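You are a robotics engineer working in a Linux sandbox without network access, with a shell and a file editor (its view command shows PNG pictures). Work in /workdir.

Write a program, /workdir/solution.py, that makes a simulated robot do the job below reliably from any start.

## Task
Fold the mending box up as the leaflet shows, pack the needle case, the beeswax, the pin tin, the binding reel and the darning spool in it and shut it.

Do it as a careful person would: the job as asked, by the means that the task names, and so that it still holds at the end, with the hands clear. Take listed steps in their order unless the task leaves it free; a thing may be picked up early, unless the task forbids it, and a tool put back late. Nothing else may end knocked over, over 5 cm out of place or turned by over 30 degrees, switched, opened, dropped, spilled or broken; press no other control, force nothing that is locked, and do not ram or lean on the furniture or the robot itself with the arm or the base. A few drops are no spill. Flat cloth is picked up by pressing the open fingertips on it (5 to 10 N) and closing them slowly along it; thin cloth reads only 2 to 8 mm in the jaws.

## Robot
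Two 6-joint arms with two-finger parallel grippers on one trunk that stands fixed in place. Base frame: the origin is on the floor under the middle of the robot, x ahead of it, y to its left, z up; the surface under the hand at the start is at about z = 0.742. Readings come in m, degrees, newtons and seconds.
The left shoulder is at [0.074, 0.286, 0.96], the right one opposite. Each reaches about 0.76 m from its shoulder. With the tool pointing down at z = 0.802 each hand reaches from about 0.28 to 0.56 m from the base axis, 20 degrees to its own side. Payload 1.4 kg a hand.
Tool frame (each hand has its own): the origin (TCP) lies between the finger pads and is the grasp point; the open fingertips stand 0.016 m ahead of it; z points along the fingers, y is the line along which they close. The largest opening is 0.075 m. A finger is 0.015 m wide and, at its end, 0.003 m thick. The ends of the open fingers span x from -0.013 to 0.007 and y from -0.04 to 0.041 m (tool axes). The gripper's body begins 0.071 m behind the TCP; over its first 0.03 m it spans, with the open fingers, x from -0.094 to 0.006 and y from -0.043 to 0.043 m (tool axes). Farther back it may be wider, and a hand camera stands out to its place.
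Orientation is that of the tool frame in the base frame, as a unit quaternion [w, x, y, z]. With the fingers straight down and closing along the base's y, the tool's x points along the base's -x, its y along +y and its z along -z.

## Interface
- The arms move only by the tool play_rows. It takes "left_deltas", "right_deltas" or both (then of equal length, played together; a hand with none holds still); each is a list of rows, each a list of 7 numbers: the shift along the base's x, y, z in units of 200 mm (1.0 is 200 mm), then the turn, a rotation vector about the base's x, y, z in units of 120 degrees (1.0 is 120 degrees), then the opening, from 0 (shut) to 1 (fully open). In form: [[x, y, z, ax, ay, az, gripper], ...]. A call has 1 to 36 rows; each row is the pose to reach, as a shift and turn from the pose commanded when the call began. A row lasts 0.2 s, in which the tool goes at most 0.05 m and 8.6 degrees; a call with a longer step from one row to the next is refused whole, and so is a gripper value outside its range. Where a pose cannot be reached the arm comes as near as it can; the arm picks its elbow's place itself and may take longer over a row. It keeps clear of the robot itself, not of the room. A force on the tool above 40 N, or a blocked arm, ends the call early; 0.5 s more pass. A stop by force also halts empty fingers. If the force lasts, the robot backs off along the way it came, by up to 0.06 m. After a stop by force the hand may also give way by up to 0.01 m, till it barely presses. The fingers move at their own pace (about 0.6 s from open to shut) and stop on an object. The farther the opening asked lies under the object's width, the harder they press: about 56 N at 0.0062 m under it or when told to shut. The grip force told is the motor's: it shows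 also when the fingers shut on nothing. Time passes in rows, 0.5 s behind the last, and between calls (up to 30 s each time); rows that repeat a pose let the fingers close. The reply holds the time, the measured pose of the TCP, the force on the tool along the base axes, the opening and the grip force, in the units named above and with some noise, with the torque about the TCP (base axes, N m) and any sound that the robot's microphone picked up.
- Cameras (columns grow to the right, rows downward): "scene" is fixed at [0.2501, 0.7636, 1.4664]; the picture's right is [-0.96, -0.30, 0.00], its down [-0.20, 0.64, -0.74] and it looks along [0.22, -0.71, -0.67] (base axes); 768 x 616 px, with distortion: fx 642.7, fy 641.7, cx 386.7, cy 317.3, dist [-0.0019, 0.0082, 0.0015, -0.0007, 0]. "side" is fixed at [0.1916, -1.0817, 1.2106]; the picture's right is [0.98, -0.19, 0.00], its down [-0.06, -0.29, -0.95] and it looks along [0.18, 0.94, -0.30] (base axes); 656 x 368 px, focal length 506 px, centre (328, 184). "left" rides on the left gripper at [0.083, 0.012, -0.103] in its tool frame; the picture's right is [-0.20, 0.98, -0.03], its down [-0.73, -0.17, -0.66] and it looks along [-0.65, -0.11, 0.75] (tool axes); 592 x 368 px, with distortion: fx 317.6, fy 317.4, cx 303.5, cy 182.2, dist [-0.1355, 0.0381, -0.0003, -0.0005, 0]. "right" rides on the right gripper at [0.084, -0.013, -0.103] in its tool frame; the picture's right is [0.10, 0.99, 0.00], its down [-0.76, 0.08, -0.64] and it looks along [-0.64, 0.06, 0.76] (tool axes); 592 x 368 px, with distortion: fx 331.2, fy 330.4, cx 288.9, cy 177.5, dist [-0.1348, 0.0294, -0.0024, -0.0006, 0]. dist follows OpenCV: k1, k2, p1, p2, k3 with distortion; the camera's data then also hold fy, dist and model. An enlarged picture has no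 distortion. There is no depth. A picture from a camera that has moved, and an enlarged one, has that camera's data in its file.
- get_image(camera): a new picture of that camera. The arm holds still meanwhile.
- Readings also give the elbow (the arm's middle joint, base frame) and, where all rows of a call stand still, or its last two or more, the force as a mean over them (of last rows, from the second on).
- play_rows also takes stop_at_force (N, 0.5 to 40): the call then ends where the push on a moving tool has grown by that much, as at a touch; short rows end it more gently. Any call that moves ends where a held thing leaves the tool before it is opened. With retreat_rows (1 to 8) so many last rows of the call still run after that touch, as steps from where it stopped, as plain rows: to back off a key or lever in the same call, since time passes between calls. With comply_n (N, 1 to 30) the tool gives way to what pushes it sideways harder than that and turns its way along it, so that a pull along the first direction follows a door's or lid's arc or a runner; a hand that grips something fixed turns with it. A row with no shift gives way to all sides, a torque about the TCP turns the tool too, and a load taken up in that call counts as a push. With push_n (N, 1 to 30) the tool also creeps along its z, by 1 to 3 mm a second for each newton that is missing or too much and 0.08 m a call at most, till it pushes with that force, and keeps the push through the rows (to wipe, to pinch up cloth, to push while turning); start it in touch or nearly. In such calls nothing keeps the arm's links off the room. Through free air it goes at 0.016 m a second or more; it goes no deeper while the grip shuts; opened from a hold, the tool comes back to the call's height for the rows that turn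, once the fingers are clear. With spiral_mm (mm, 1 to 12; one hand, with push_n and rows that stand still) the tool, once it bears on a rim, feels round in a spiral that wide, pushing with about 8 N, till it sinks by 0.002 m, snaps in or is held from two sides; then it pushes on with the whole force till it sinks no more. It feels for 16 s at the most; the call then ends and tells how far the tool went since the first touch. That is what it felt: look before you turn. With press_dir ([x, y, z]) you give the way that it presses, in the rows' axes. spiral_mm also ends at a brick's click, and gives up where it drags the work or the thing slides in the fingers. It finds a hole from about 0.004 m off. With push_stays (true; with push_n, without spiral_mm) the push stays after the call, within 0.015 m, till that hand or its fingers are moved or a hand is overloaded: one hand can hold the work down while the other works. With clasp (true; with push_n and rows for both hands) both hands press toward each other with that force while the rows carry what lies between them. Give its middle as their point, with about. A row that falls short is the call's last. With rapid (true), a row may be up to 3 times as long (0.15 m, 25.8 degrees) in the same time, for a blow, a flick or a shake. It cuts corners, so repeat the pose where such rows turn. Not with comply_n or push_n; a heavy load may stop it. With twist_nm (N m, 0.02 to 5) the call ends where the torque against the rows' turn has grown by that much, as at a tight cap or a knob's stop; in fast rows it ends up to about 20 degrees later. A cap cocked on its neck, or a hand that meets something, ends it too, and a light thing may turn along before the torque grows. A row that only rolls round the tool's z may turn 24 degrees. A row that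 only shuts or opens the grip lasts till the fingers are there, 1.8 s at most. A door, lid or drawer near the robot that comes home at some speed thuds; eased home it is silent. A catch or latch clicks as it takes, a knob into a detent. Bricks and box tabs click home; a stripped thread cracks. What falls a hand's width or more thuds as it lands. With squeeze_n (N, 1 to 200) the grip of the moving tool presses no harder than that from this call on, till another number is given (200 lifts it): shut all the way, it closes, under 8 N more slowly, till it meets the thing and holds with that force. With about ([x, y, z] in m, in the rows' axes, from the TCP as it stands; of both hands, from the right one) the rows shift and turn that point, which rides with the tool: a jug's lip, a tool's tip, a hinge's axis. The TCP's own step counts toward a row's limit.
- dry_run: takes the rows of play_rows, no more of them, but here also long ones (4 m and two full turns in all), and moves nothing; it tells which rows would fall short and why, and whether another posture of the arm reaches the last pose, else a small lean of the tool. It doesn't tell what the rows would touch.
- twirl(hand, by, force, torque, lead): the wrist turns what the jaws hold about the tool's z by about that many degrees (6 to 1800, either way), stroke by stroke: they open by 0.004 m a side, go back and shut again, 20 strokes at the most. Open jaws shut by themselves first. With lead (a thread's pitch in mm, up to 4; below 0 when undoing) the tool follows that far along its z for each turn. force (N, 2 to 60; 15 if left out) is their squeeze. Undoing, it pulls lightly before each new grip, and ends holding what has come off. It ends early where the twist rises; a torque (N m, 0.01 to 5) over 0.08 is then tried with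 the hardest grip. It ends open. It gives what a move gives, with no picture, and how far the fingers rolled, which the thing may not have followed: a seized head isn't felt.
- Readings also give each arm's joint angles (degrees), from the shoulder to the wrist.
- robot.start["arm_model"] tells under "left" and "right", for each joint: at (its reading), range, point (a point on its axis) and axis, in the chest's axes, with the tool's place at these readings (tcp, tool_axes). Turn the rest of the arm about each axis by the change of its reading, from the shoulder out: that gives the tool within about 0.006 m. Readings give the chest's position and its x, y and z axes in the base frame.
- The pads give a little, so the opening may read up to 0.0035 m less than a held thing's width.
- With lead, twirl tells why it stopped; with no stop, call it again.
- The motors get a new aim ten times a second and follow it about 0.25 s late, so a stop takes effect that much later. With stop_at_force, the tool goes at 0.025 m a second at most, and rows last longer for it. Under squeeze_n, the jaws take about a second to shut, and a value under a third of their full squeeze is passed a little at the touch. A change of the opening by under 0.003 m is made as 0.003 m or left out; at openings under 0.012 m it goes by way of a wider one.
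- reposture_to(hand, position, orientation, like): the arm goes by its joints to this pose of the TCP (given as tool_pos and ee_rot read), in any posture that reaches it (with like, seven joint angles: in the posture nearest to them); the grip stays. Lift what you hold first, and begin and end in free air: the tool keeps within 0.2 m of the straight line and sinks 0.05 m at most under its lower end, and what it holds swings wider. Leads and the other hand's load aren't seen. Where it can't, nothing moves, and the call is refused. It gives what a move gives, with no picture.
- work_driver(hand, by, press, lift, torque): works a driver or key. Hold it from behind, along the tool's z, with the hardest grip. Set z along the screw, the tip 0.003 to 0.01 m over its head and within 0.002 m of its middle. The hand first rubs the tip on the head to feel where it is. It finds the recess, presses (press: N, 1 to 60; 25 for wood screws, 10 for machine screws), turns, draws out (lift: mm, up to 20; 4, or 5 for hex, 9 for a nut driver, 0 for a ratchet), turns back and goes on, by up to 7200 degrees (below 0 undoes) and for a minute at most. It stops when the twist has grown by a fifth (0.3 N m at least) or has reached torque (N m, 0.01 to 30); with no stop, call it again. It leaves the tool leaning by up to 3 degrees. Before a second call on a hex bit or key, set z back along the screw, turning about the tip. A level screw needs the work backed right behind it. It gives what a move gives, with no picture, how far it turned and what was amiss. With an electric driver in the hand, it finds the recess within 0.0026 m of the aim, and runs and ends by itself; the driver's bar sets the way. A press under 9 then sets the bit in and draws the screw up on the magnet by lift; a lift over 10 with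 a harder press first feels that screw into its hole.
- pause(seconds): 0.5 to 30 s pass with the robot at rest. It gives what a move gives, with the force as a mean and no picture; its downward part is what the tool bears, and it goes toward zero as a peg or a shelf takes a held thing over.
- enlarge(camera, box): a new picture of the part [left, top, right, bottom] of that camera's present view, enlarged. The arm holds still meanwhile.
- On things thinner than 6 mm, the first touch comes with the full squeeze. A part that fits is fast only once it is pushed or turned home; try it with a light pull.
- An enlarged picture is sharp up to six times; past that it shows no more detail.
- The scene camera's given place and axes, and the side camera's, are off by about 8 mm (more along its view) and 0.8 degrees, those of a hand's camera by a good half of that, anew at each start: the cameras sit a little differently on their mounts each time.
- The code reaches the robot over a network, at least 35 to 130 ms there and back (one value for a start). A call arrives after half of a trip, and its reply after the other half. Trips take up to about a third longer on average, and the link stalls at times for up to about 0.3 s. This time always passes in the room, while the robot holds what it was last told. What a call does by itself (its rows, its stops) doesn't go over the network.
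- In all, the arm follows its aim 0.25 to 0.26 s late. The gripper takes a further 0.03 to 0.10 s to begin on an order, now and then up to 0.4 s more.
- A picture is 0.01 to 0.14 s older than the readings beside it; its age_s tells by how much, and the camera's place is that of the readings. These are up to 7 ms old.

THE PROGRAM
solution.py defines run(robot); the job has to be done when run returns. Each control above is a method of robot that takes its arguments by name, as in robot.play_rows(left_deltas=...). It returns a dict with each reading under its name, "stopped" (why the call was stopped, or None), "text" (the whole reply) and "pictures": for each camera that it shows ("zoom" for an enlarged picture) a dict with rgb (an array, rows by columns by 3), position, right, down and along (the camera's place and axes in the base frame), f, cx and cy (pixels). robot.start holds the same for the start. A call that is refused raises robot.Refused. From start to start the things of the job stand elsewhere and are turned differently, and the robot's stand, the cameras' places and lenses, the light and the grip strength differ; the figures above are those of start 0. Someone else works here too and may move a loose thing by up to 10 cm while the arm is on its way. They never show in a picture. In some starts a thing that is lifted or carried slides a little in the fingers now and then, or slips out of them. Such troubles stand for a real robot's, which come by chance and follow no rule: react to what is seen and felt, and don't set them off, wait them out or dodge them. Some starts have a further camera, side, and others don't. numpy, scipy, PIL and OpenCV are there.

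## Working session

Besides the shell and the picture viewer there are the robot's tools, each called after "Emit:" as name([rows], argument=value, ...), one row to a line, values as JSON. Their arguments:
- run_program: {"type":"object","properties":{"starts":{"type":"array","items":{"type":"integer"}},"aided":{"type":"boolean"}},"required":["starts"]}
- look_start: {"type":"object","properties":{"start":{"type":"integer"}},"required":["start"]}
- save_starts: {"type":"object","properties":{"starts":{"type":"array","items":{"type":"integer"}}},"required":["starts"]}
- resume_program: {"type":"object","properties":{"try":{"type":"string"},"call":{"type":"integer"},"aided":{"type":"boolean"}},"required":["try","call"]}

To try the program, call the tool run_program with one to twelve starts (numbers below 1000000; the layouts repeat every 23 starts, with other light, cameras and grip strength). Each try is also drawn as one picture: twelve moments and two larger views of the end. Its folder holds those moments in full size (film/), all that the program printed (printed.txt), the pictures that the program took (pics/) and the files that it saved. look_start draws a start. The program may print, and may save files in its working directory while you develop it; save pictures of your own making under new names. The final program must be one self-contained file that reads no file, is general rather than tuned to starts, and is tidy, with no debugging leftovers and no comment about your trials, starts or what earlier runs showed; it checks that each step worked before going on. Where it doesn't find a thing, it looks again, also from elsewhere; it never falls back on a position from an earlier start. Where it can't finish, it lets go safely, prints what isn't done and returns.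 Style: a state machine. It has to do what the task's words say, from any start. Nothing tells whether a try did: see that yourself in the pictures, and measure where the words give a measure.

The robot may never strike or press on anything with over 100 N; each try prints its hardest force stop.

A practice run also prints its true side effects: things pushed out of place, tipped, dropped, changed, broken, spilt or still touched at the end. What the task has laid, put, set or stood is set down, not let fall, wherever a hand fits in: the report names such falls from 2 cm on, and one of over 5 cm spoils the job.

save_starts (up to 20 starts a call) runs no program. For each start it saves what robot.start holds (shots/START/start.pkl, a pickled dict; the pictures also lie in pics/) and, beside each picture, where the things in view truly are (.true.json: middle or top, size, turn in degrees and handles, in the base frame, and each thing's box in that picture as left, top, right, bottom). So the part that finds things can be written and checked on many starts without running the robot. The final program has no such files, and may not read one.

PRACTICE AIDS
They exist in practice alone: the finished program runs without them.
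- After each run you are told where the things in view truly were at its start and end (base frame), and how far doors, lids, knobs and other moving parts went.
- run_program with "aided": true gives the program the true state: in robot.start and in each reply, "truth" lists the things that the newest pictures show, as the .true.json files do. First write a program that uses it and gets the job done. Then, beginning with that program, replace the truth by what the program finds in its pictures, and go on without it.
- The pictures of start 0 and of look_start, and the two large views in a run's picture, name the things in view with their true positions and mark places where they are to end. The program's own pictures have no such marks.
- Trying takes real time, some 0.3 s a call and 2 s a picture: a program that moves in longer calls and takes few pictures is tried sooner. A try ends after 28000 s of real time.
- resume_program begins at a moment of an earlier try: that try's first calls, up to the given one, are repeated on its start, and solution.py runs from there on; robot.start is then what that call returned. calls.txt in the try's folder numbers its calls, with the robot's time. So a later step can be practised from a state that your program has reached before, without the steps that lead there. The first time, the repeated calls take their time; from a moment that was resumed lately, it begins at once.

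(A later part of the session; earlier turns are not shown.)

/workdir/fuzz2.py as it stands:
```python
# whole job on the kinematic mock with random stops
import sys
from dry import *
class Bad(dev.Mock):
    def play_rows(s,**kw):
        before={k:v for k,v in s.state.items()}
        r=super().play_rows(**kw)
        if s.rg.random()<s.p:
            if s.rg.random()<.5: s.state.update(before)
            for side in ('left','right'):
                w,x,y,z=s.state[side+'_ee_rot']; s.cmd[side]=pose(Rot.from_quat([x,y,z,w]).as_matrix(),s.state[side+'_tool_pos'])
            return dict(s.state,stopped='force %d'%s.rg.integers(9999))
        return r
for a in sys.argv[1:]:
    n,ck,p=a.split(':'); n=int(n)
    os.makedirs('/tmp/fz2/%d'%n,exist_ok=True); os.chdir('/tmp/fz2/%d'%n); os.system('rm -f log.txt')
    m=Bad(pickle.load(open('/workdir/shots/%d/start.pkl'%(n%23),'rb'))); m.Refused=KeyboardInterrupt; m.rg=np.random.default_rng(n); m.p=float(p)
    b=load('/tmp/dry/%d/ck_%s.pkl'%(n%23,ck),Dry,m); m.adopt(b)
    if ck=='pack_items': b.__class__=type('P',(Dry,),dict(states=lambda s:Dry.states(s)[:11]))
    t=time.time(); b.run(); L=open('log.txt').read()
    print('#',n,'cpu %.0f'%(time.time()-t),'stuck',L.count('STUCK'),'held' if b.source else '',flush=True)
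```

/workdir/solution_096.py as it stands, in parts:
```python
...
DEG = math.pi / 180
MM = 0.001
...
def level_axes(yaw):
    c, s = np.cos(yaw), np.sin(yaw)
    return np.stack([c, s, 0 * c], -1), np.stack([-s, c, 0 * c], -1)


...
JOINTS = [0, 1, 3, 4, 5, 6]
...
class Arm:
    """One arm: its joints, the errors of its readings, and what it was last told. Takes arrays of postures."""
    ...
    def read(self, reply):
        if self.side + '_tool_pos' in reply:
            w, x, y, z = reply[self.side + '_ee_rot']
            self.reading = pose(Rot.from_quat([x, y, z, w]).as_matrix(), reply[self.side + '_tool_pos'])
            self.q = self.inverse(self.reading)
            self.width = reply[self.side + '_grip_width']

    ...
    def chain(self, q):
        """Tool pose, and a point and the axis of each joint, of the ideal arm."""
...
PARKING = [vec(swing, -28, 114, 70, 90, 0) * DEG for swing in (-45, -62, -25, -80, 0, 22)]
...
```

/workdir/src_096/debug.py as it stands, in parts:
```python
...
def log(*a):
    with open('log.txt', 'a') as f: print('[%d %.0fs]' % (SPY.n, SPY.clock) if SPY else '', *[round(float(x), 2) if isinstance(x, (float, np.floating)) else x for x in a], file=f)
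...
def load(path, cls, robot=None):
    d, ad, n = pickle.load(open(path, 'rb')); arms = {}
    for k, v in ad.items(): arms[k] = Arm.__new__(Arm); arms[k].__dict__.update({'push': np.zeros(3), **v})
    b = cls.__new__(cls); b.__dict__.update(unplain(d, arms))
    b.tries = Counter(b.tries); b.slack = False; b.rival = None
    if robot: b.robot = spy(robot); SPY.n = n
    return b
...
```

Emit:
run_program(starts=[0,1,2,3,4,5,6,7], aided=true)

```text
start 0: the program ran to its end; ended at 243 s after 79 calls; force stops 0; side effects: none; picture: runs/099_start0/film.png
truly, at the start (base frame, m): mending box middle [0.393, 0.149, 0.744], turned -24.0 degrees; needle case middle [0.455, -0.146, 0.759], turned -168.0 degrees; mending box inside top [0.394, 0.15, 0.745], turned -24.0 degrees; beeswax middle [0.452, -0.228, 0.761], turned 29.0 degrees; pin tin middle [0.549, -0.106, 0.761], turned 166.0 degrees; binding reel middle [0.601, -0.211, 0.762], turned 114.0 degrees; darning spool middle [0.553, -0.208, 0.765], turned -119.0 degrees; mending box left front ear middle [0.25, 0.102, 0.744], turned to -0.0 degrees (shut 90.0, open 0.0); mending box inner wall middle [0.334, 0.013, 0.744], turned to 0.0 degrees (shut 90.0, open 0.0); mending box wall top middle [0.344, 0.036, 0.744], turned to -0.0 degrees (shut 90.0, open 0.0); mending box front wall middle [0.354, 0.059, 0.744], turned to -0.0 degrees (shut 90.0, open 0.0); mending box left side middle [0.29, 0.194, 0.744], turned to 0.0 degrees (shut 90.0, open 0.0); mending box right front ear middle [0.457, 0.012, 0.744], turned to -0.0 degrees (shut 90.0, open 0.0); notions board middle [0.524, -0.178, 0.747], turned -101.0 degrees; mending box right side middle [0.497, 0.103, 0.744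], turned to 0.0 degrees (shut 90.0, open 0.0); mending box left back ear middle [0.329, 0.283, 0.744], turned to 0.0 degrees (shut 90.0, open 0.0)
truly, at the end (base frame, m): mending box middle [0.393, 0.149, 0.744], turned -24.0 degrees; needle case middle [0.455, -0.146, 0.759], turned -168.0 degrees; mending box inside top [0.394, 0.15, 0.745], turned -24.0 degrees; beeswax middle [0.452, -0.228, 0.761], turned 29.0 degrees; pin tin middle [0.549, -0.106, 0.761], turned 166.0 degrees; binding reel middle [0.601, -0.211, 0.762], turned 114.0 degrees; darning spool middle [0.553, -0.208, 0.765], turned -119.0 degrees; mending box left lid wing middle [0.376, 0.368, 0.744], turned to 0.0 degrees (shut 90.0, open 0.0); mending box left back ear middle [0.329, 0.283, 0.744], turned to 0.0 degrees (shut 90.0, open 0.0); mending box left side middle [0.29, 0.194, 0.744], turned to 0.0 degrees (shut 90.0, open 0.0); mending box lid middle [0.47, 0.324, 0.744], turned to 0.0 degrees (shut 90.0, open 0.0)
truly, parts that move: mending box left front ear turns from 90 (shut) to 0 (open) degrees: -0 at the start, -0 to -0 on the way, -0 at the end; mending box inner wall turns from 90 (shut) to 0 (open) degrees: 0 at the start, 0 to 0 on the way, 0 at the end; mending box wall top turns from 90 (shut) to 0 (open) degrees: -0 at the start, -0 to -0 on the way, -0 at the end; mending box front wall turns from 90 (shut) to 0 (open) degrees: -0 at the start, -0 to -0 on the way, -0 at the end; mending box left side turns from 90 (shut) to 0 (open) degrees: 0 at the start, 0 to 0 on the way, 0 at the end; mending box right front ear turns from 90 (shut) to 0 (open) degrees: -0 at the start, -0 to -0 on the way, -0 at the end; mending box right side turns from 90 (shut) to 0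 (open) degrees: 0 at the start, 0 to 0 on the way, 0 at the end; mending box left back ear turns from 90 (shut) to 0 (open) degrees: 0 at the start, 0 to 0 on the way, 0 at the end

start 1: the program ran to its end; ended at 240 s after 87 calls; force stops 0; side effects: none; picture: runs/099_start1/film.png
truly, at the start (base frame, m): mending box middle [0.425, 0.214, 0.738], turned -47.0 degrees; needle case middle [0.459, -0.127, 0.755], turned -149.0 degrees; mending box inside top [0.427, 0.215, 0.739], turned -47.0 degrees; beeswax middle [0.55, -0.17, 0.756], turned -160.0 degrees; pin tin middle [0.466, -0.257, 0.757], turned -167.0 degrees; binding reel middle [0.387, -0.276, 0.755], turned -175.0 degrees; darning spool middle [0.426, -0.221, 0.759], turned -54.0 degrees; mending box inner wall middle [0.317, 0.113, 0.738], turned to 0.0 degrees (shut 90.0, open 0.0); notions board middle [0.459, -0.215, 0.741], turned 142.0 degrees; mending box wall top middle [0.335, 0.13, 0.738], turned to -0.0 degrees (shut 90.0, open 0.0); mending box front wall middle [0.353, 0.147, 0.738], turned to -0.0 degrees (shut 90.0, open 0.0); mending box left front ear middle [0.275, 0.228, 0.738], turned to -0.0 degrees (shut 90.0, open 0.0); mending box right front ear middle [0.429, 0.063, 0.738], turned to -0.0 degrees (shut 90.0, open 0.0); mending box left side middle [0.348, 0.297, 0.738], turned to 0.0 degrees (shut 90.0, open 0.0); mending box right side middle [0.502, 0.131, 0.738], turned to 0.0 degrees (shut 90.0, open 0.0); mending box back wall middle [0.497, 0.281, 0.738], turned to -0.0 degrees (shut 90.0, open 0.0)
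truly, at the end (base frame, m): mending box middle [0.425, 0.214, 0.738], turned -47.0 degrees; needle case middle [0.459, -0.127, 0.755], turned -149.0 degrees; mending box inside top [0.427, 0.215, 0.739], turned -47.0 degrees; beeswax middle [0.55, -0.17, 0.756], turned -160.0 degrees; pin tin middle [0.466, -0.257, 0.757], turned -167.0 degrees; binding reel middle [0.387, -0.276, 0.755], turned -175.0 degrees; darning spool middle [0.426, -0.221, 0.759], turned -54.0 degrees; mending box left side middle [0.348, 0.297, 0.738], turned to 0.0 degrees (shut 90.0, open 0.0); mending box left front ear middle [0.275, 0.228, 0.738], turned to -0.0 degrees (shut 90.0, open 0.0); mending box left back ear middle [0.42, 0.363, 0.738], turned to 0.0 degrees (shut 90.0, open 0.0); notions board middle [0.459, -0.215, 0.741], turned 142.0 degrees; mending box left lid wing middle [0.497, 0.421, 0.738], turned to 0.0 degrees (shut 90.0, open 0.0)
truly, parts that move: mending box inner wall turns from 90 (shut) to 0 (open) degrees: 0 at the start, 0 to 0 on the way, 0 at the end; mending box wall top turns from 90 (shut) to 0 (open) degrees: -0 at the start, -0 to -0 on the way, -0 at the end; mending box front wall turns from 90 (shut) to 0 (open) degrees: -0 at the start, -0 to -0 on the way, -0 at the end; mending box left front ear turns from 90 (shut) to 0 (open) degrees: -0 at the start, -0 to -0 on the way, -0 at the end; mending box right front ear turns from 90 (shut) to 0 (open) degrees: -0 at the start, -0 to -0 on the way, -0 at the end; mending box left side turns from 90 (shut) to 0 (open) degrees: 0 at the start, 0 to 0 on the way, 0 at the end; mending box right side turns from 90 (shut) to 0 (open) degrees: 0 at the start, 0 to 0 on the way, 0 at the end; mending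 box back wall turns from 90 (shut) to 0 (open) degrees: -0 at the start, -0 to -0 on the way, -0 at the end

start 2: the program ran to its end; ended at 148 s after 55 calls; force stops 0; side effects: none; picture: runs/099_start2/film.png
truly, at the start (base frame, m): mending box middle [0.414, 0.161, 0.747], turned -82.0 degrees; needle case middle [0.581, -0.021, 0.763], turned 46.0 degrees; mending box inside top [0.416, 0.161, 0.749], turned -82.0 degrees; beeswax middle [0.478, -0.058, 0.764], turned -92.0 degrees; pin tin middle [0.568, -0.206, 0.764], turned -148.0 degrees; binding reel middle [0.56, -0.127, 0.764], turned -40.0 degrees; darning spool middle [0.475, -0.13, 0.768], turned 173.0 degrees; mending box front wall middle [0.317, 0.147, 0.747], turned to -0.0 degrees (shut 90.0, open 0.0); mending box wall top middle [0.292, 0.144, 0.747], turned to -0.0 degrees (shut 90.0, open 0.0); mending box inner wall middle [0.268, 0.14, 0.747], turned to -0.0 degrees (shut 90.0, open 0.0); mending box right front ear middle [0.331, 0.035, 0.747], turned to -0.0 degrees (shut 90.0, open 0.0); mending box left front ear middle [0.299, 0.259, 0.747], turned to -0.0 degrees (shut 90.0, open 0.0); mending box right side middle [0.43, 0.049, 0.747], turned to 0.0 degrees (shut 90.0, open 0.0); mending box left side middle [0.398, 0.273, 0.747], turned to 0.0 degrees (shut 90.0, open 0.0); mending box back wall middle [0.511, 0.175, 0.747], turned to -0.0 degrees (shut 90.0, open 0.0); mending box right back ear middle [0.527, 0.063, 0.747], turned to 0.0 degrees (shut 90.0, open 0.0)
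truly, at the end (base frame, m): mending box middle [0.414, 0.161, 0.747], turned -82.0 degrees; needle case middle [0.581, -0.021, 0.763], turned 46.0 degrees; mending box inside top [0.416, 0.161, 0.749], turned -82.0 degrees; beeswax middle [0.478, -0.058, 0.764], turned -92.0 degrees; pin tin middle [0.568, -0.206, 0.764], turned -148.0 degrees; binding reel middle [0.56, -0.127, 0.764], turned -40.0 degrees; darning spool middle [0.475, -0.13, 0.768], turned 173.0 degrees
truly, parts that move: mending box front wall turns from 90 (shut) to 0 (open) degrees: -0 at the start, -0 to -0 on the way, -0 at the end; mending box wall top turns from 90 (shut) to 0 (open) degrees: -0 at the start, -0 to -0 on the way, -0 at the end; mending box inner wall turns from 90 (shut) to 0 (open) degrees: -0 at the start, -0 to -0 on the way, -0 at the end; mending box right front ear turns from 90 (shut) to 0 (open) degrees: -0 at the start, -0 to -0 on the way, -0 at the end; mending box left front ear turns from 90 (shut) to 0 (open) degrees: -0 at the start, -0 to -0 on the way, -0 at the end; mending box right side turns from 90 (shut) to 0 (open) degrees: 0 at the start, 0 to 0 on the way, 0 at the end; mending box left side turns from 90 (shut) to 0 (open) degrees: 0 at the start, 0 to 0 on the way, 0 at the end; mending box back wall turns from 90 (shut) to 0 (open) degrees: -0 at the start, -0 to -0 on the way, -0 at the end

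start 3: the program ran to its end; ended at 123 s after 51 calls; force stops 0; side effects: none; picture: runs/099_start3/film.png
truly, at the start (base frame, m): mending box middle [0.521, 0.168, 0.736], turned 2.0 degrees; needle case middle [0.527, -0.095, 0.752], turned 167.0 degrees; mending box inside top [0.521, 0.17, 0.737], turned 2.0 degrees; beeswax middle [0.573, -0.188, 0.754], turned -68.0 degrees; pin tin middle [0.375, -0.163, 0.754], turned -6.0 degrees; binding reel middle [0.472, -0.232, 0.753], turned 135.0 degrees; darning spool middle [0.439, -0.115, 0.759], turned -66.0 degrees; notions board middle [0.486, -0.16, 0.739], turned 91.0 degrees; mending box left front ear middle [0.412, 0.063, 0.736], turned to -0.0 degrees (shut 90.0, open 0.0); mending box left side middle [0.407, 0.164, 0.736], turned to 0.0 degrees (shut 90.0, open 0.0); mending box inner wall middle [0.526, 0.021, 0.736], turned to 0.0 degrees (shut 90.0, open 0.0); mending box wall top middle [0.526, 0.045, 0.736], turned to -0.0 degrees (shut 90.0, open 0.0); mending box left back ear middle [0.404, 0.261, 0.736], turned to 0.0 degrees (shut 90.0, open 0.0); mending box front wall middle [0.525, 0.07, 0.736], turned to -0.0 degrees (shut 90.0, open 0.0); mending box left lid wing middle [0.41, 0.358, 0.736], turned to 0.0 degrees (shut 90.0, open 0.0); mending box back wall middle [0.517, 0.266, 0.736], turned to -0.0 degrees (shut 90.0, open 0.0)
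truly, at the end (base frame, m): mending box middle [0.521, 0.168, 0.736], turned 2.0 degrees; needle case middle [0.527, -0.095, 0.752], turned 167.0 degrees; mending box inside top [0.521, 0.17, 0.737], turned 2.0 degrees; beeswax middle [0.573, -0.188, 0.754], turned -68.0 degrees; pin tin middle [0.375, -0.163, 0.754], turned -6.0 degrees; binding reel middle [0.472, -0.232, 0.753], turned 135.0 degrees; darning spool middle [0.439, -0.115, 0.759], turned -66.0 degrees; mending box left back ear middle [0.404, 0.261, 0.736], turned to 0.0 degrees (shut 90.0, open 0.0); mending box left side middle [0.407, 0.164, 0.736], turned to 0.0 degrees (shut 90.0, open 0.0); mending box left lid wing middle [0.41, 0.358, 0.736], turned to 0.0 degrees (shut 90.0, open 0.0); mending box left front ear middle [0.412, 0.063, 0.736], turned to -0.0 degrees (shut 90.0, open 0.0); mending box back wall middle [0.517, 0.266, 0.736], turned to -0.0 degrees (shut 90.0, open 0.0); mending box lid middle [0.513, 0.359, 0.736], turned to 0.0 degrees (shut 90.0, open 0.0); mending box front wall middle [0.525, 0.07, 0.736], turned to -0.0 degrees (shut 90.0, open 0.0)
truly, parts that move: mending box left front ear turns from 90 (shut) to 0 (open) degrees: -0 at the start, -0 to -0 on the way, -0 at the end; mending box left side turns from 90 (shut) to 0 (open) degrees: 0 at the start, 0 to 0 on the way, 0 at the end; mending box inner wall turns from 90 (shut) to 0 (open) degrees: 0 at the start, 0 to 0 on the way, 0 at the end; mending box wall top turns from 90 (shut) to 0 (open) degrees: -0 at the start, -0 to -0 on the way, -0 at the end; mending box left back ear turns from 90 (shut) to 0 (open) degrees: 0 at the start, 0 to 0 on the way, 0 at the end; mending box front wall turns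 from 90 (shut) to 0 (open) degrees: -0 at the start, -0 to -0 on the way, -0 at the end; mending box left lid wing turns from 90 (shut) to 0 (open) degrees: 0 at the start, 0 to 0 on the way, 0 at the end; mending box back wall turns from 90 (shut) to 0 (open) degrees: -0 at the start, -0 to -0 on the way, -0 at the end

start 4: the program ran to its end; ended at 62 s after 25 calls; force stops 0; side effects: none; picture: runs/099_start4/film.png
truly, at the start (base frame, m): mending box middle [0.367, 0.273, 0.735], turned 1.0 degrees; needle case middle [0.273, -0.091, 0.752], turned 73.0 degrees; mending box inside top [0.367, 0.275, 0.737], turned 1.0 degrees; beeswax middle [0.277, -0.023, 0.753], turned -98.0 degrees; pin tin middle [0.341, -0.011, 0.753], turned 164.0 degrees; binding reel middle [0.41, -0.056, 0.752], turned 134.0 degrees; darning spool middle [0.352, -0.092, 0.757], turned -117.0 degrees; notions board middle [0.332, -0.057, 0.738], turned -95.0 degrees; mending box front wall middle [0.369, 0.175, 0.735], turned to -0.0 degrees (shut 90.0, open 0.0); mending box wall top middle [0.369, 0.15, 0.735], turned to -0.0 degrees (shut 90.0, open 0.0); mending box inner wall middle [0.37, 0.126, 0.735], turned to 0.0 degrees (shut 90.0, open 0.0); mending box right front ear middle [0.482, 0.175, 0.735], turned to -0.0 degrees (shut 90.0, open 0.0); mending box left front ear middle [0.256, 0.171, 0.735], turned to -0.0 degrees (shut 90.0, open 0.0); mending box right side middle [0.481, 0.275, 0.735], turned to 0.0 degrees (shut 90.0, open 0.0); mending box left side middle [0.254, 0.272, 0.735], turned to 0.0 degrees (shut 90.0, open 0.0); mending box back wall middle [0.366, 0.372, 0.735], turned to -0.0 degrees (shut 90.0, open 0.0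)
truly, at the end (base frame, m): mending box middle [0.367, 0.273, 0.735], turned 1.0 degrees; needle case middle [0.273, -0.091, 0.752], turned 73.0 degrees; mending box inside top [0.367, 0.275, 0.737], turned 1.0 degrees; beeswax middle [0.277, -0.023, 0.753], turned -98.0 degrees; pin tin middle [0.341, -0.011, 0.753], turned 164.0 degrees; binding reel middle [0.41, -0.056, 0.752], turned 134.0 degrees; darning spool middle [0.352, -0.092, 0.757], turned -117.0 degrees
truly, parts that move: mending box front wall turns from 90 (shut) to 0 (open) degrees: -0 at the start, -0 to -0 on the way, -0 at the end; mending box wall top turns from 90 (shut) to 0 (open) degrees: -0 at the start, -0 to -0 on the way, -0 at the end; mending box inner wall turns from 90 (shut) to 0 (open) degrees: 0 at the start, 0 to 0 on the way, 0 at the end; mending box right front ear turns from 90 (shut) to 0 (open) degrees: -0 at the start, -0 to -0 on the way, -0 at the end; mending box left front ear turns from 90 (shut) to 0 (open) degrees: -0 at the start, -0 to -0 on the way, -0 at the end; mending box right side turns from 90 (shut) to 0 (open) degrees: 0 at the start, 0 to 0 on the way, 0 at the end; mending box left side turns from 90 (shut) to 0 (open) degrees: 0 at the start, 0 to 0 on the way, 0 at the end; mending box back wall turns from 90 (shut) to 0 (open) degrees: -0 at the start, -0 to -0 on the way, -0 at the end

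start 5: the program ran to its end; ended at 239 s after 82 calls; force stops 0; side effects: none; picture: runs/099_start5/film.png
truly, at the start (base frame, m): mending box middle [0.474, 0.218, 0.745], turned 27.0 degrees; needle case middle [0.493, -0.106, 0.762], turned -141.0 degrees; mending box inside top [0.473, 0.219, 0.747], turned 27.0 degrees; beeswax middle [0.534, -0.01, 0.764], turned 18.0 degrees; pin tin middle [0.614, -0.088, 0.763], turned 70.0 degrees; binding reel middle [0.604, -0.172, 0.764], turned 165.0 degrees; darning spool middle [0.537, -0.165, 0.77], turned -41.0 degrees; mending box left side middle [0.374, 0.165, 0.745], turned to 0.0 degrees (shut 90.0, open 0.0); mending box left front ear middle [0.42, 0.076, 0.745], turned to -0.0 degrees (shut 90.0, open 0.0); mending box left back ear middle [0.329, 0.252, 0.745], turned to 0.0 degrees (shut 90.0, open 0.0); mending box left lid wing middle [0.293, 0.342, 0.745], turned to 0.0 degrees (shut 90.0, open 0.0); mending box front wall middle [0.519, 0.13, 0.745], turned to -0.0 degrees (shut 90.0, open 0.0); mending box back wall middle [0.429, 0.305, 0.745], turned to -0.0 degrees (shut 90.0, open 0.0); mending box wall top middle [0.531, 0.108, 0.745], turned to -0.0 degrees (shut 90.0, open 0.0); mending box inner wall middle [0.542, 0.086, 0.745], turned to 0.0 degrees (shut 90.0, open 0.0); mending box lid middle [0.386, 0.387, 0.745], turned to 0.0 degrees (shut 90.0, open 0.0)
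truly, at the end (base frame, m): mending box middle [0.474, 0.218, 0.745], turned 27.0 degrees; needle case middle [0.493, -0.106, 0.762], turned -141.0 degrees; mending box inside top [0.473, 0.219, 0.747], turned 27.0 degrees; beeswax middle [0.534, -0.01, 0.764], turned 18.0 degrees; pin tin middle [0.614, -0.088, 0.763], turned 70.0 degrees; binding reel middle [0.604, -0.172, 0.764], turned 165.0 degrees; darning spool middle [0.537, -0.165, 0.77], turned -41.0 degrees; mending box left lid wing middle [0.293, 0.342, 0.745], turned to 0.0 degrees (shut 90.0, open 0.0); mending box lid flap middle [0.345, 0.466, 0.745], turned to 0.0 degrees (shut 90.0, open 0.0); mending box lid middle [0.386, 0.387, 0.745], turned to 0.0 degrees (shut 90.0, open 0.0); mending box left back ear middle [0.329, 0.252, 0.745], turned to 0.0 degrees (shut 90.0, open 0.0); mending box back wall middle [0.429, 0.305, 0.745], turned to -0.0 degrees (shut 90.0, open 0.0); mending box right lid wing middle [0.476, 0.437, 0.745], turned to 0.0 degrees (shut 90.0, open 0.0); mending box left side middle [0.374, 0.165, 0.745], turned to 0.0 degrees (shut 90.0, open 0.0)
truly, parts that move: mending box left side turns from 90 (shut) to 0 (open) degrees: 0 at the start, 0 to 0 on the way, 0 at the end; mending box left front ear turns from 90 (shut) to 0 (open) degrees: -0 at the start, -0 to -0 on the way, -0 at the end; mending box left back ear turns from 90 (shut) to 0 (open) degrees: 0 at the start, 0 to 0 on the way, 0 at the end; mending box left lid wing turns from 90 (shut) to 0 (open) degrees: 0 at the start, 0 to 0 on the way, 0 at the end; mending box front wall turns from 90 (shut) to 0 (open) degrees: -0 at the start, -0 to -0 on the way, -0 at the end; mending box back wall turns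 from 90 (shut) to 0 (open) degrees: -0 at the start, -0 to -0 on the way, -0 at the end; mending box wall top turns from 90 (shut) to 0 (open) degrees: -0 at the start, -0 to -0 on the way, -0 at the end; mending box inner wall turns from 90 (shut) to 0 (open) degrees: 0 at the start, 0 to 0 on the way, 0 at the end

start 6: the program ran to its end; ended at 49 s after 15 calls; force stops 0; side effects: none; picture: runs/099_start6/film.png
truly, at the start (base frame, m): mending box middle [0.344, 0.243, 0.74], turned -102.0 degrees; needle case middle [0.4, -0.188, 0.756], turned -132.0 degrees; mending box inside top [0.346, 0.243, 0.742], turned -102.0 degrees; beeswax middle [0.408, -0.084, 0.757], turned 165.0 degrees; pin tin middle [0.487, -0.129, 0.758], turned 168.0 degrees; binding reel middle [0.539, -0.154, 0.758], turned -106.0 degrees; darning spool middle [0.471, -0.178, 0.763], turned -79.0 degrees; mending box back wall middle [0.44, 0.223, 0.74], turned to -0.0 degrees (shut 90.0, open 0.0); notions board middle [0.458, -0.152, 0.743], turned -99.0 degrees; mending box right side middle [0.32, 0.133, 0.74], turned to 0.0 degrees (shut 90.0, open 0.0); mending box right back ear middle [0.416, 0.112, 0.74], turned to 0.0 degrees (shut 90.0, open 0.0); mending box left side middle [0.368, 0.354, 0.74], turned to 0.0 degrees (shut 90.0, open 0.0); mending box left back ear middle [0.464, 0.333, 0.74], turned to 0.0 degrees (shut 90.0, open 0.0); mending box front wall middle [0.248, 0.264, 0.74], turned to -0.0 degrees (shut 90.0, open 0.0); mending box lid middle [0.531, 0.203, 0.74], turned to 0.0 degrees (shut 90.0, open 0.0); mending box wall top middle [0.224, 0.27, 0.74], turned to -0.0 degrees (shut 90.0, open 0.0)
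truly, at the end (base frame, m): mending box middle [0.344, 0.243, 0.74], turned -102.0 degrees; needle case middle [0.4, -0.188, 0.756], turned -132.0 degrees; mending box inside top [0.346, 0.243, 0.742], turned -102.0 degrees; beeswax middle [0.408, -0.084, 0.757], turned 165.0 degrees; pin tin middle [0.487, -0.129, 0.758], turned 168.0 degrees; binding reel middle [0.539, -0.154, 0.758], turned -106.0 degrees; darning spool middle [0.471, -0.178, 0.763], turned -79.0 degrees; mending box inner wall middle [0.2, 0.275, 0.74], turned to 0.0 degrees (shut 90.0, open 0.0); mending box wall top middle [0.224, 0.27, 0.74], turned to -0.0 degrees (shut 90.0, open 0.0); mending box front wall middle [0.248, 0.264, 0.74], turned to -0.0 degrees (shut 90.0, open 0.0); mending box right front ear middle [0.222, 0.154, 0.74], turned to -0.0 degrees (shut 90.0, open 0.0)
truly, parts that move: mending box back wall turns from 90 (shut) to 0 (open) degrees: -0 at the start, -0 to -0 on the way, -0 at the end; mending box right side turns from 90 (shut) to 0 (open) degrees: 0 at the start, 0 to 0 on the way, 0 at the end; mending box right back ear turns from 90 (shut) to 0 (open) degrees: 0 at the start, 0 to 0 on the way, 0 at the end; mending box left side turns from 90 (shut) to 0 (open) degrees: 0 at the start, 0 to 0 on the way, 0 at the end; mending box left back ear turns from 90 (shut) to 0 (open) degrees: 0 at the start, 0 to 0 on the way, 0 at the end; mending box front wall turns from 90 (shut) to 0 (open) degrees: -0 at the start, -0 to -0 on the way, -0 at the end; mending box lid turns from 90 (shut) to 0 (open) degrees: 0 at the start, 0 to 0 on the way, 0 at the end; mending box wall top turns from 90 (shut) to 0 (open) degrees: -0 at the start, -0 to -0 on the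 way, -0 at the end

start 7: the program ran to its end; ended at 244 s after 74 calls; force stops 0; side effects: none; picture: runs/099_start7/film.png
truly, at the start (base frame, m): mending box middle [0.267, 0.282, 0.731], turned -81.0 degrees; needle case middle [0.397, -0.044, 0.748], turned -69.0 degrees; mending box inside top [0.268, 0.282, 0.733], turned -81.0 degrees; beeswax middle [0.364, 0.012, 0.749], turned 110.0 degrees; pin tin middle [0.454, 0.056, 0.749], turned -2.0 degrees; binding reel middle [0.54, 0.004, 0.749], turned -17.0 degrees; darning spool middle [0.476, -0.018, 0.755], turned -37.0 degrees; mending box right side middle [0.284, 0.17, 0.731], turned to 0.0 degrees (shut 90.0, open 0.0); mending box back wall middle [0.364, 0.297, 0.731], turned to 0.0 degrees (shut 90.0, open 0.0); mending box right back ear middle [0.381, 0.186, 0.731], turned to 0.0 degrees (shut 90.0, open 0.0); mending box front wall middle [0.17, 0.267, 0.731], turned to -0.0 degrees (shut 90.0, open 0.0); mending box right front ear middle [0.185, 0.155, 0.731], turned to -0.0 degrees (shut 90.0, open 0.0); mending box lid middle [0.456, 0.312, 0.731], turned to 0.0 degrees (shut 90.0, open 0.0); mending box left side middle [0.249, 0.394, 0.731], turned to -0.0 degrees (shut 90.0, open 0.0); mending box right lid wing middle [0.474, 0.21, 0.731], turned to 0.0 degrees (shut 90.0, open 0.0); mending box wall top middle [0.145, 0.263, 0.731], turned to -0.0 degrees (shut 90.0, open 0.0)
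truly, at the end (base frame, m): mending box middle [0.267, 0.282, 0.731], turned -81.0 degrees; needle case middle [0.397, -0.044, 0.748], turned -69.0 degrees; mending box inside top [0.268, 0.282, 0.733], turned -81.0 degrees; beeswax middle [0.364, 0.012, 0.749], turned 110.0 degrees; pin tin middle [0.454, 0.056, 0.749], turned -2.0 degrees; binding reel middle [0.54, 0.004, 0.749], turned -17.0 degrees; darning spool middle [0.476, -0.018, 0.755], turned -37.0 degrees; mending box left side middle [0.249, 0.394, 0.731], turned to -0.0 degrees (shut 90.0, open 0.0); mending box left front ear middle [0.15, 0.378, 0.731], turned to -0.0 degrees (shut 90.0, open 0.0); mending box left back ear middle [0.346, 0.409, 0.731], turned to 0.0 degrees (shut 90.0, open 0.0); mending box front wall middle [0.17, 0.267, 0.731], turned to -0.0 degrees (shut 90.0, open 0.0); mending box wall top middle [0.145, 0.263, 0.731], turned to -0.0 degrees (shut 90.0, open 0.0); mending box inner wall middle [0.121, 0.259, 0.731], turned to -0.0 degrees (shut 90.0, open 0.0); mending box back wall middle [0.364, 0.297, 0.731], turned to 0.0 degrees (shut 90.0, open 0.0); mending box left lid wing middle [0.443, 0.414, 0.731], turned to 0.0 degrees (shut 90.0, open 0.0); mending box right side middle [0.284, 0.17, 0.731], turned to 0.0 degrees (shut 90.0, open 0.0)
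truly, parts that move: mending box right side turns from 90 (shut) to 0 (open) degrees: 0 at the start, 0 to 0 on the way, 0 at the end; mending box back wall turns from 90 (shut) to 0 (open) degrees: 0 at the start, 0 to 0 on the way, 0 at the end; mending box right back ear turns from 90 (shut) to 0 (open) degrees: 0 at the start, 0 to 0 on the way, 0 at the end; mending box front wall turns from 90 (shut) to 0 (open) degrees: -0 at the start, -0 to -0 on the way, -0 at the end; mending box right front ear turns from 90 (shut) to 0 (open) degrees: -0 at the start, -0 to -0 on the way, -0 at the end; mending box lid turns from 90 (shut) to 0 (open) degrees: 0 at the start, 0 to 0 on the way, 0 at the end; mending box left side turns from 90 (shut) to 0 (open) degrees: -0 at the start, -0 to -0 on the way, -0 at the end; mending box right lid wing turns from 90 (shut) to 0 (open) degrees: 0 at the start, 0 to 0 on the way, 0 at the end
```

```bash
cd /workdir && cp solution_096.py solution.py && head -3 runs/099_start0/log.txt | cut -c1-300; for s in 0 1 2 3 4 5 6 7; do echo "== $s ok=$(grep -c '] ok' runs/099_start$s/log.txt)"; grep -vE '\] ok|range' runs/099_start$s/log.txt | sed 's/out of reach, approached as far as the arm can//' | cut -c1-260 | head -24; done
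```

```text
[0 0s] range [[-148.0, 173.0], [-88.0, 118.0], [0.0, 0.0], [2.0, 175.0], [-88.0, 88.0], [2.0, 178.0], [-118.0, 118.0]]
[3 6s] blank scene 467 1.0
[5 6s] register scene 467 1.0
== 0 ok=32
[3 6s] blank scene 467 1.0
[5 6s] register scene 467 1.0
[7 6s] register side 466 1.0
[57 168s]   REPLY ['left hand : row 13 (row 13: joint 4 at its end (1 is at the shoulder); short by 0.009 m and 3.0 degrees)']
[57 168s] via [ 26.25 -84.35 137.88  56.63  64.67  57.8 ]
[57 168s] SHORT left mine [  3.65 -77.17 134.52  61.1   54.45  45.03] read [  0.5 -76.8 134.3  62.1  51.7  43.1] tcp [0.14 0.17 1.08] room [ 73.6  361.07 173.88 262.82]
[61 182s]   REPLY ["left hand : row 24 (row 24: the arm can't take that pose from this posture; short by 0.006 m and 1.0 degrees)"]
[61 182s] via [ 35.7  -66.86 113.27   3.81  34.57 -37.98]
[61 182s] SHORT left mine [ 29.23 -61.88 112.    15.24  45.26 -37.47] read [ 33.4 -61.7 111.4  17.2  49.2 -39.8] tcp [0.14 0.14 1.34] room [111.85 336.08 173.84 262.05]
[65 195s]   REPLY ["left hand : row 12 (row 12: the arm can't take that pose from this posture; short by 0.008 m and 1.0 degrees)"]
[65 195s] via [-19.03 -35.75  52.89  42.47 120.96  -4.19]
[65 195s] SHORT left mine [ 126.81  -18.15   64.11  238.34   89.37 -176.53] read [-34.9 -34.4  61.4  48.  108.3  -1.3] tcp [0.16 0.44 1.44] room [129.56 422.83 173.38 279.59]
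[66 198s]   REPLY ['left hand : row 10 (row 10: joint 4 at its end (1 is at the shoulder); short by 0.013 m and 7.0 degrees)']
[66 198s] PARKFAIL the left hand fell short left mine [-87.09 -29.36  56.29  87.98  89.47  37.99] read [-88.  -29.5  56.5  87.9  88.5  37.6] tcp [0.1  0.45 1.3 ] room [ 86.08 324.66 173.58 281.37]
== 1 ok=37
[3 6s] blank scene 467 1.0
[5 6s] register scene 467 1.0
[7 6s] register side 467 1.0
[19 42s]   REPLY ['right hand : row 21 (row 21: the arm is stretched; short by 0.016 m and 3.0 degrees)']
[19 42s] via [  6.43 -15.34  27.    30.35  92.91  78.3 ]
[19 42s] SHORT right mine [-139.29  -11.08   42.34  291.9    63.66 -130.91] read [ 14.2 -16.8  31.7  28.5  99.2  70.3] tcp [ 0.18 -0.25  1.63] room [135.99 403.16 173.24 480.63]
[20 45s]   REPLY ['right hand : row 10 (row 10: joint 4 at its end (1 is at the shoulder); short by 0.035 m and 9.0 degrees)']
[20 45s] PARKFAIL the right hand fell short right mine [ 34.15 -21.45  37.77  87.72 109.83  51.82] read [ 30.1 -21.7  38.3  87.2 105.8  50.8] tcp [ 0.21 -0.23  1.37] room [138.88 370.13 173.74 445.09]
== 2 ok=18
[3 5s] blank scene 466 1.0
[5 5s] register scene 467 1.0
[7 5s] register side 467 1.0
[10 19s]   REPLY ["left hand : row 11 (row 11: the arm can't take that pose from this posture; short by 0.006 m and 1.0 degrees)"]
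[10 19s] PARKFAIL the left hand fell short left mine [ 141.24  -28.89   88.31  187.07   78.54 -178.63] read [-42.5 -47.9  85.8  75.4  98.   -0.1] tcp [0.14 0.4  1.23] room [ 55.   396.09 165.48 232.55]
[11 22s]   REPLY ['left hand : row 4 (row 4: joint 4 at its end (1 is at the shoulder); short by 0.003 m and 3.0 degrees)']
[11 22s] PARKFAIL the left hand fell short left mine [-50.55 -41.97  83.46  87.78 103.3   21.19] read [-51.  -42.   83.5  87.7 102.9  20.9] tcp [0.12 0.41 1.2 ] room [ 71.2  300.81 165.93 223.07]
[19 45s] via [-55.52 -50.55 101.58  86.5   35.54   8.09]
[19 45s] OFF left mine [-49.8  -51.53 102.56  81.52  39.42  14.65] read [-49.6 -51.6 102.6  81.3  39.6  14.9] tcp [0.2  0.26 1.18] room [ 56.84 287.35 165.93 222.91]
[39 101s]   REPLY ["left hand : row 7 (row 7: the arm can't take that pose from this posture; short by 0.022 m and 6.0 degrees)"]
[39 101s] via [ -1.73 -86.5   98.51  85.38 124.99 -40.74]
[39 101s] SHORT left mine [-39.12 -57.91 107.44  75.62  95.19 -29.65] read [-37.  -57.9 107.4  75.7  96.9 -28.5] tcp [0.13 0.4  1.14] room [ 82.15 311.1  165.97 220.72]
[51 144s] via [-50.83 -32.52  54.08  75.23  84.97  -0.33]
[51 144s] OFF left mine [122.02 -14.29  59.39 218.28 102.4  178.49] read [-56.6 -32.8  55.1  74.4  78.9  -1.3] tcp [0.17 0.4  1.36] room [102.29 394.83 165.56 228.65]
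[52 144s]   REPLY ["left hand : row 1 (row 1: the arm can't take that pose from this posture; short by 0.029 m and 5.0 degrees)"]
[52 144s] PARKFAIL the left hand fell short left mine [120.07 -16.1   60.94 216.73 104.36 178.08] read [-59.7 -32.8  57.1  74.2  75.9  -1.9] tcp [0.17 0.41 1.35] room [ 98.7  399.62 165.57 228.23]
[53 146s]   REPLY ['left hand : row 3 (row 3: joint 4 at its end (1 is at the shoulder); short by 0.027 m and 8.0 degrees)']
[53 146s] PARKFAIL the left hand fell short left mine [126.18 -15.13  57.97 206.44  89.66 169.9 ] read [-55.  -31.   54.3  87.3  89.3 -10.5] tcp [0.13 0.41 1.31] room [ 94.78 408.45 165.54 229.53]
[54 147s]   REPLY ['left hand : row 1 (row 1: joint 4 at its end (1 is at the shoulder); short by 0.023 m and 8.0 degrees)']
[54 147s] PARKFAIL the left hand fell short left mine [120.4  -15.55  58.79 205.63  94.39 167.28] read [-57.4 -31.3  55.1  87.2  87.6 -11.9] tcp [0.13 0.42 1.31] room [ 93.81 404.62 165.57 228.3 ]
[55 148s]   REPLY ['left hand : row 1 (row 1: joint 4 at its end (1 is at the shoulder); short by 0.029 m and 8.0 degrees)']
[55 148s] PARKFAIL the left hand fell short left mine [124.1  -15.48  58.64 205.28  90.74 168.18] read [-58.1 -31.2  55.   87.8  87.2 -12.6] tcp [0.13 0.42 1.31] room [ 94.72 407.15 165.55 229.09]
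[55 148s] GAVE UP
== 3 ok=20
[3 4s] blank scene 467 1.0
[5 4s] register scene 467 1.0
[7 4s] register side 459 0.99
[48 117s]   REPLY ["right hand : row 13 (row 13: the arm can't take that pose from this posture; short by 0.027 m and 7.0 degrees)"]
[48 117s] PARKFAIL the right hand fell short right mine [-166.63  -24.86   80.    204.78   95.85  170.01] read [ 14.1 -43.5  77.1  66.4  84.8  -9.9] tcp [ 0.21 -0.26  1.3 ] room [ 70.16 401.17 173.86 489.91]
[49 118s]   REPLY ['right hand : row 3 (row 3: joint 4 at its end (1 is at the shoulder); short by 0.014 m and 4.0 degrees)']
[49 118s] PARKFAIL the right hand fell short right mine [-160.82  -21.27   74.08  189.72   92.38  165.07] read [ 19.1 -40.9  70.7  87.7  87.5 -14.9] tcp [ 0.17 -0.27  1.25] room [ 80.27 403.81 173.87 490.77]
[50 122s]   REPLY ['right hand : row 1 (row 1: joint 4 at its end (1 is at the shoulder); short by 0.009 m and 3.0 degrees)']
[50 122s] PARKFAIL the right hand fell short right mine [-165.45  -22.69   75.96  187.95   95.18  160.75] read [ 14.6 -41.4  72.7  87.5  84.8 -19.3] tcp [ 0.17 -0.27  1.25] room [ 80.72 404.96 173.87 490.1 ]
[51 123s]   REPLY ['right hand : row 1 (row 1: joint 4 at its end (1 is at the shoulder); short by 0.027 m and 8.0 degrees)']
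[51 123s] PARKFAIL the right hand fell short right mine [-163.14  -22.71   76.2   187.59   93.26  161.67] read [ 15.9 -41.7  73.   87.6  85.9 -18.8] tcp [ 0.17 -0.27  1.24] room [ 81.68 402.29 173.87 490.45]
[51 123s] GAVE UP
== 4 ok=7
[3 6s] blank scene 467 1.0
[5 6s] register scene 467 1.0
[7 6s] register side 467 1.0
[22 56s]   REPLY ["left hand : row 4 (row 4: the arm can't take that pose from this posture; short by 0.004 m and 1.0 degrees)"]
[22 56s] PARKFAIL the left hand fell short left mine [  93.68  -25.02   81.27  209.33   80.05 -119.44] read [-86.1 -44.6  78.3  60.6 100.2  60.5] tcp [0.08 0.46 1.34] room [116.82 390.87 178.06 228.89]
[23 59s]   REPLY ['left hand : row 7 (row 7: joint 4 at its end (1 is at the shoulder); short by 0.02 m and 6.0 degrees)']
[23 59s] PARKFAIL the left hand fell short left mine [  76.17  -20.7    84.83  179.43   88.53 -101.24] read [-103.8  -51.5   80.4   87.6   91.5   78.8] tcp [0.08 0.4  1.25] room [ 63.46 355.54 178.15 225.41]
[24 61s]   REPLY ['left hand : row 1 (row 1: joint 4 at its end (1 is at the shoulder); short by 0.016 m and 6.0 degrees)']
[24 61s] PARKFAIL the left hand fell short left mine [  74.68  -20.74   85.27  179.14   89.43 -101.63] read [-105.   -51.8   80.6   87.6   90.8   78.5] tcp [0.08 0.4  1.25] room [ 62.81 355.75 178.16 225.13]
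[25 62s]   REPLY ['left hand : row 1 (row 1: joint 4 at its end (1 is at the shoulder); short by 0.022 m and 6.0 degrees)']
[25 62s] PARKFAIL the left hand fell short left mine [  74.47  -20.73   85.99  178.35   89.45 -101.02] read [-105.6  -52.6   81.4   87.6   90.5   78.9] tcp [0.08 0.4  1.25] room [ 60.37 353.42 178.16 225.09]
[25 62s] GAVE UP
== 5 ok=37
[3 5s] blank scene 467 1.0
[5 5s] register scene 466 1.0
[7 5s] register side 457 0.98
== 6 ok=3
[3 5s] blank scene 466 1.0
[5 5s] register scene 467 1.0
[7 5s] register side 467 1.0
[14 32s]   REPLY ['left hand : row 7 (row 7: joint 4 at its end (1 is at the shoulder); short by 0.009 m and 2.0 degrees)']
[14 32s] PARKFAIL the left hand fell short left mine [-169.55  -31.     91.4   180.55   77.19 -146.15] read [ 10.  -48.9  88.9  79.  102.4  33.7] tcp [0.19 0.29 1.21] room [ 61.66 389.64 170.73 209.98]
[14 32s] PARKFAIL no free way for the left arm left mine [-169.55  -31.     91.4   180.55   77.19 -146.15] read [ 10.  -48.9  88.9  79.  102.4  33.7] tcp [0.19 0.29 1.21] room [ 61.66 389.64 170.73 209.98]
[14 32s] PARKFAIL no free way for the left arm left mine [-169.55  -31.     91.4   180.55   77.19 -146.15] read [ 10.  -48.9  88.9  79.  102.4  33.7] tcp [0.19 0.29 1.21] room [ 61.66 389.64 170.73 209.98]
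[15 49s]   REPLY ['left hand : row 4 (row 4: joint 4 at its end (1 is at the shoulder); short by 0.007 m and 3.0 degrees)']
[15 49s] PARKFAIL the left hand fell short left mine [-157.96  -31.73   91.13  171.66   82.69 -145.51] read [ 17.6 -48.2  89.   87.8  93.9  31.7] tcp [0.16 0.26 1.18] room [ 21.02 388.46 170.74 209.85]
[15 49s] GAVE UP
== 7 ok=33
[3 4s] blank scene 424 0.98
[5 4s] register scene 406 0.95
[7 4s] register side 298 1.0
```

```bash
cd /workdir && cat > t30.py <<'EOF'
import pickle, re, glob, numpy as np
from solution_096 import *
np.set_printoptions(linewidth=200, suppress=True, precision=1)
st = pickle.load(open('shots/387/start.pkl','rb'))
arm = Arm('left', st)
print(arm.lengths*1000, arm.crank/DEG)
def rad(Q):
    p = arm.chain(Q)[1]
    return ((p[..., 5, :] - arm.base) * level_axes(-arm.mirror * Q[..., 0])[0]).sum(-1)
print('park', rad(PARKING[0]) / MM)
rows = []
for f in sorted(glob.glob('runs/099_start*/log.txt')):
    L = open(f).read().splitlines()
    for i, l in enumerate(L):
        m = re.search(r'\] (ok \w+|via) \[(.*)\]', l)
        if not m: continue
        via = np.array(m[2].split(), float) * DEG
        bad = m[1] == 'via' or any('PARKFAIL' in x for x in L[i+1:i+3]) and '] ok' not in L[i+1]
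        rows.append((rad(np.linspace(PARKING[0], via, 50)).min() / MM, bad, via / DEG))
rows.sort(key=lambda r: r[0])
for r in rows[:45]: print('%.0f' % r[0], 'BAD' if r[1] else '', r[2])
print(len(rows), [r[0] for r in rows[45:] if r[1]])
import json
for f in sorted(glob.glob('shots/*/start.pkl')):
    s = pickle.load(open(f,'rb')); print(*['%.0f' % (rad(np.array(s[k+'_joint angles'])[JOINTS]*DEG)/MM) for k in ('left','right')], end=' | ')
EOF
python3 t30.py; grep -n "clearances(\|own_room(\|\.room(" src/{watch,ways,plan,hands,job}.py; cat dryall.sh; wc -l dry.py fuzz.py fuzz2.py
```

```text
[ 20.1 264.  252.3  74. ] 13.756216576076168
park 166.50031600963598
-411 BAD [-10.1 -80.3  33.9  86.5 138.5  11.3]
-393  [-22.9 -86.5  46.6  86.5 128.3  44.6]
-368  [  1.2 -86.5  54.9  79.5  97.1  -8.5]
-355  [ -9.6 -86.5  56.8  86.5 145.6  -7. ]
-301 BAD [ 53.3 -60.   39.4  63.2  58.4 -23.7]
-225 BAD [ 17.8 -68.7  65.8  86.5  74.8  43.5]
-204  [  9.2 -53.7  48.5  78.3  43.3 -64.2]
-201  [132.5 -75.7  80.5  86.5  89.  -82.3]
-194  [ -0.3 -86.5  94.6  83.4  70.1 -30.3]
-178 BAD [ -1.7 -86.5  98.5  85.4 125.  -40.7]
-174  [ 34.2 -76.1  89.2  48.9 105.5  -5.5]
-170  [-17.4 -74.5  86.2  86.5 107.2 -20.5]
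-170  [-39.9 -55.4  59.2  68.8 137.5 -35.8]
-137  [-14.8 -85.9 107.8  86.5 115.2 -47.5]
-122  [-28.5 -71.2  96.1  28.6  79.2  -7. ]
-107  [  56.2  -86.5  115.2   76.   113.7 -109.9]
-104  [-40.8 -86.5 117.2  86.5  68.3 -41.7]
-103  [-29.5 -43.7  63.2   7.3  68.3  12.9]
-99  [-53.9 -56.4  76.9  86.5  69.7  69. ]
-98  [ 42.9 -23.6  27.   22.6  92.1 -21.1]
-92  [-43.5 -47.1  62.6  76.8  90.9  67.1]
-91 BAD [-103.   -49.7   67.7   57.9   88.    77. ]
-88  [ -2.7 -64.3 109.  -44.8  37.5  48.7]
-84  [-16.7 -26.8  27.   86.5 110.5  43.5]
-55 BAD [-19.  -35.8  52.9  42.5 121.   -4.2]
-55  [-15.1 -65.3 103.4  86.5  61.3  33.8]
-49  [ -7.6 -86.5 132.1  10.9 101.4   8.2]
-30 BAD [ 35.7 -66.9 113.3   3.8  34.6 -38. ]
-25  [-22.  -38.6  69.   10.1 103.   97.2]
-16  [ 19.8 -79.  130.3  59.5  59.  -58.3]
-14 BAD [-50.8 -32.5  54.1  75.2  85.   -0.3]
-12 BAD [ 26.2 -84.3 137.9  56.6  64.7  57.8]
-11  [ 98.  -63.6 115.9  86.5  87.2 -26.3]
-9 BAD [  6.4 -15.3  27.   30.4  92.9  78.3]
10  [ 43.  -15.8  27.   71.2 105.8 -10.1]
19 BAD [-55.5 -50.5 101.6  86.5  35.5   8.1]
22  [  9.1 -61.3 125.7  84.7  73.8 -40.4]
28  [ 24.1 -47.3  91.4  45.2  92.1  39.6]
44  [ -4.9 -53.3 107.2  44.3 112.4 -38.8]
45  [-10.8 -33.4  70.2  37.1  96.1  34.6]
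51  [-42.  -47.6 108.9  86.5  69.   40.8]
55  [ 61.4 -12.8  31.7  86.5  52.1 -62.2]
56  [-14.4 -33.3  74.3  77.1  74.9  14.4]
58  [-38.9 -46.5 101.   65.3  66.7  -7.5]
64  [ 30.9 -21.8  57.5   4.8  67.5 -93.3]
194 []
367 345 | 343 323 | 319 369 | 375 293 | 339 287 | 345 292 | 334 309 | 335 353 | 333 391 | 355 290 | 360 379 | 348 344 | 340 294 | 350 293 | 277 301 | 323 387 | 361 331 | 345 294 | 331 296 | 359 294 | 303 366 | 334 374 | 331 291 | 347 316 | 373 307 | 338 391 | 373 386 | 339 294 | 338 388 | 336 338 | 364 304 | 330 318 | 310 295 | 343 385 | 298 297 | 379 378 | 301 386 | 373 381 | 333 294 | src/watch.py:87:            if len(U) < 130 or min(self.room(arm, lens.balls), ball_gap(lens.balls, others)) < 0.03:
src/plan.py:61:                ease = min(ease, min(self.room(arm, B[0]).min() - 0.01, self.own_room(arm, B[1]).min() - 0.01, low, swing) / 0.02)
src/plan.py:80:            room = np.minimum(self.room(arm, B[:, 0]), self.own_room(arm, B[:, 1]))
src/hands.py:194:            if self.clearances(arm, arm.q[None], arm.width).min() < 0.03:
src/hands.py:201:                room = [np.minimum(self.clearances(arm, np.linspace(arm.q, q, 8), gap), 0.01).sum() for q in ways]
#!/bin/bash
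cd /workdir; rm -f /tmp/dry_*.txt; echo ${@:-$(seq 0 22)} | tr ' ' '\n' | xargs -P2 -I{} sh -c 'python3 dry.py {} > /tmp/dry_{}.txt 2>&1'
cat /tmp/dry_*.txt | grep -v "^The box\|^Not done" | cut -c1-150
  40 dry.py
  23 fuzz.py
  21 fuzz2.py
  84 total
```

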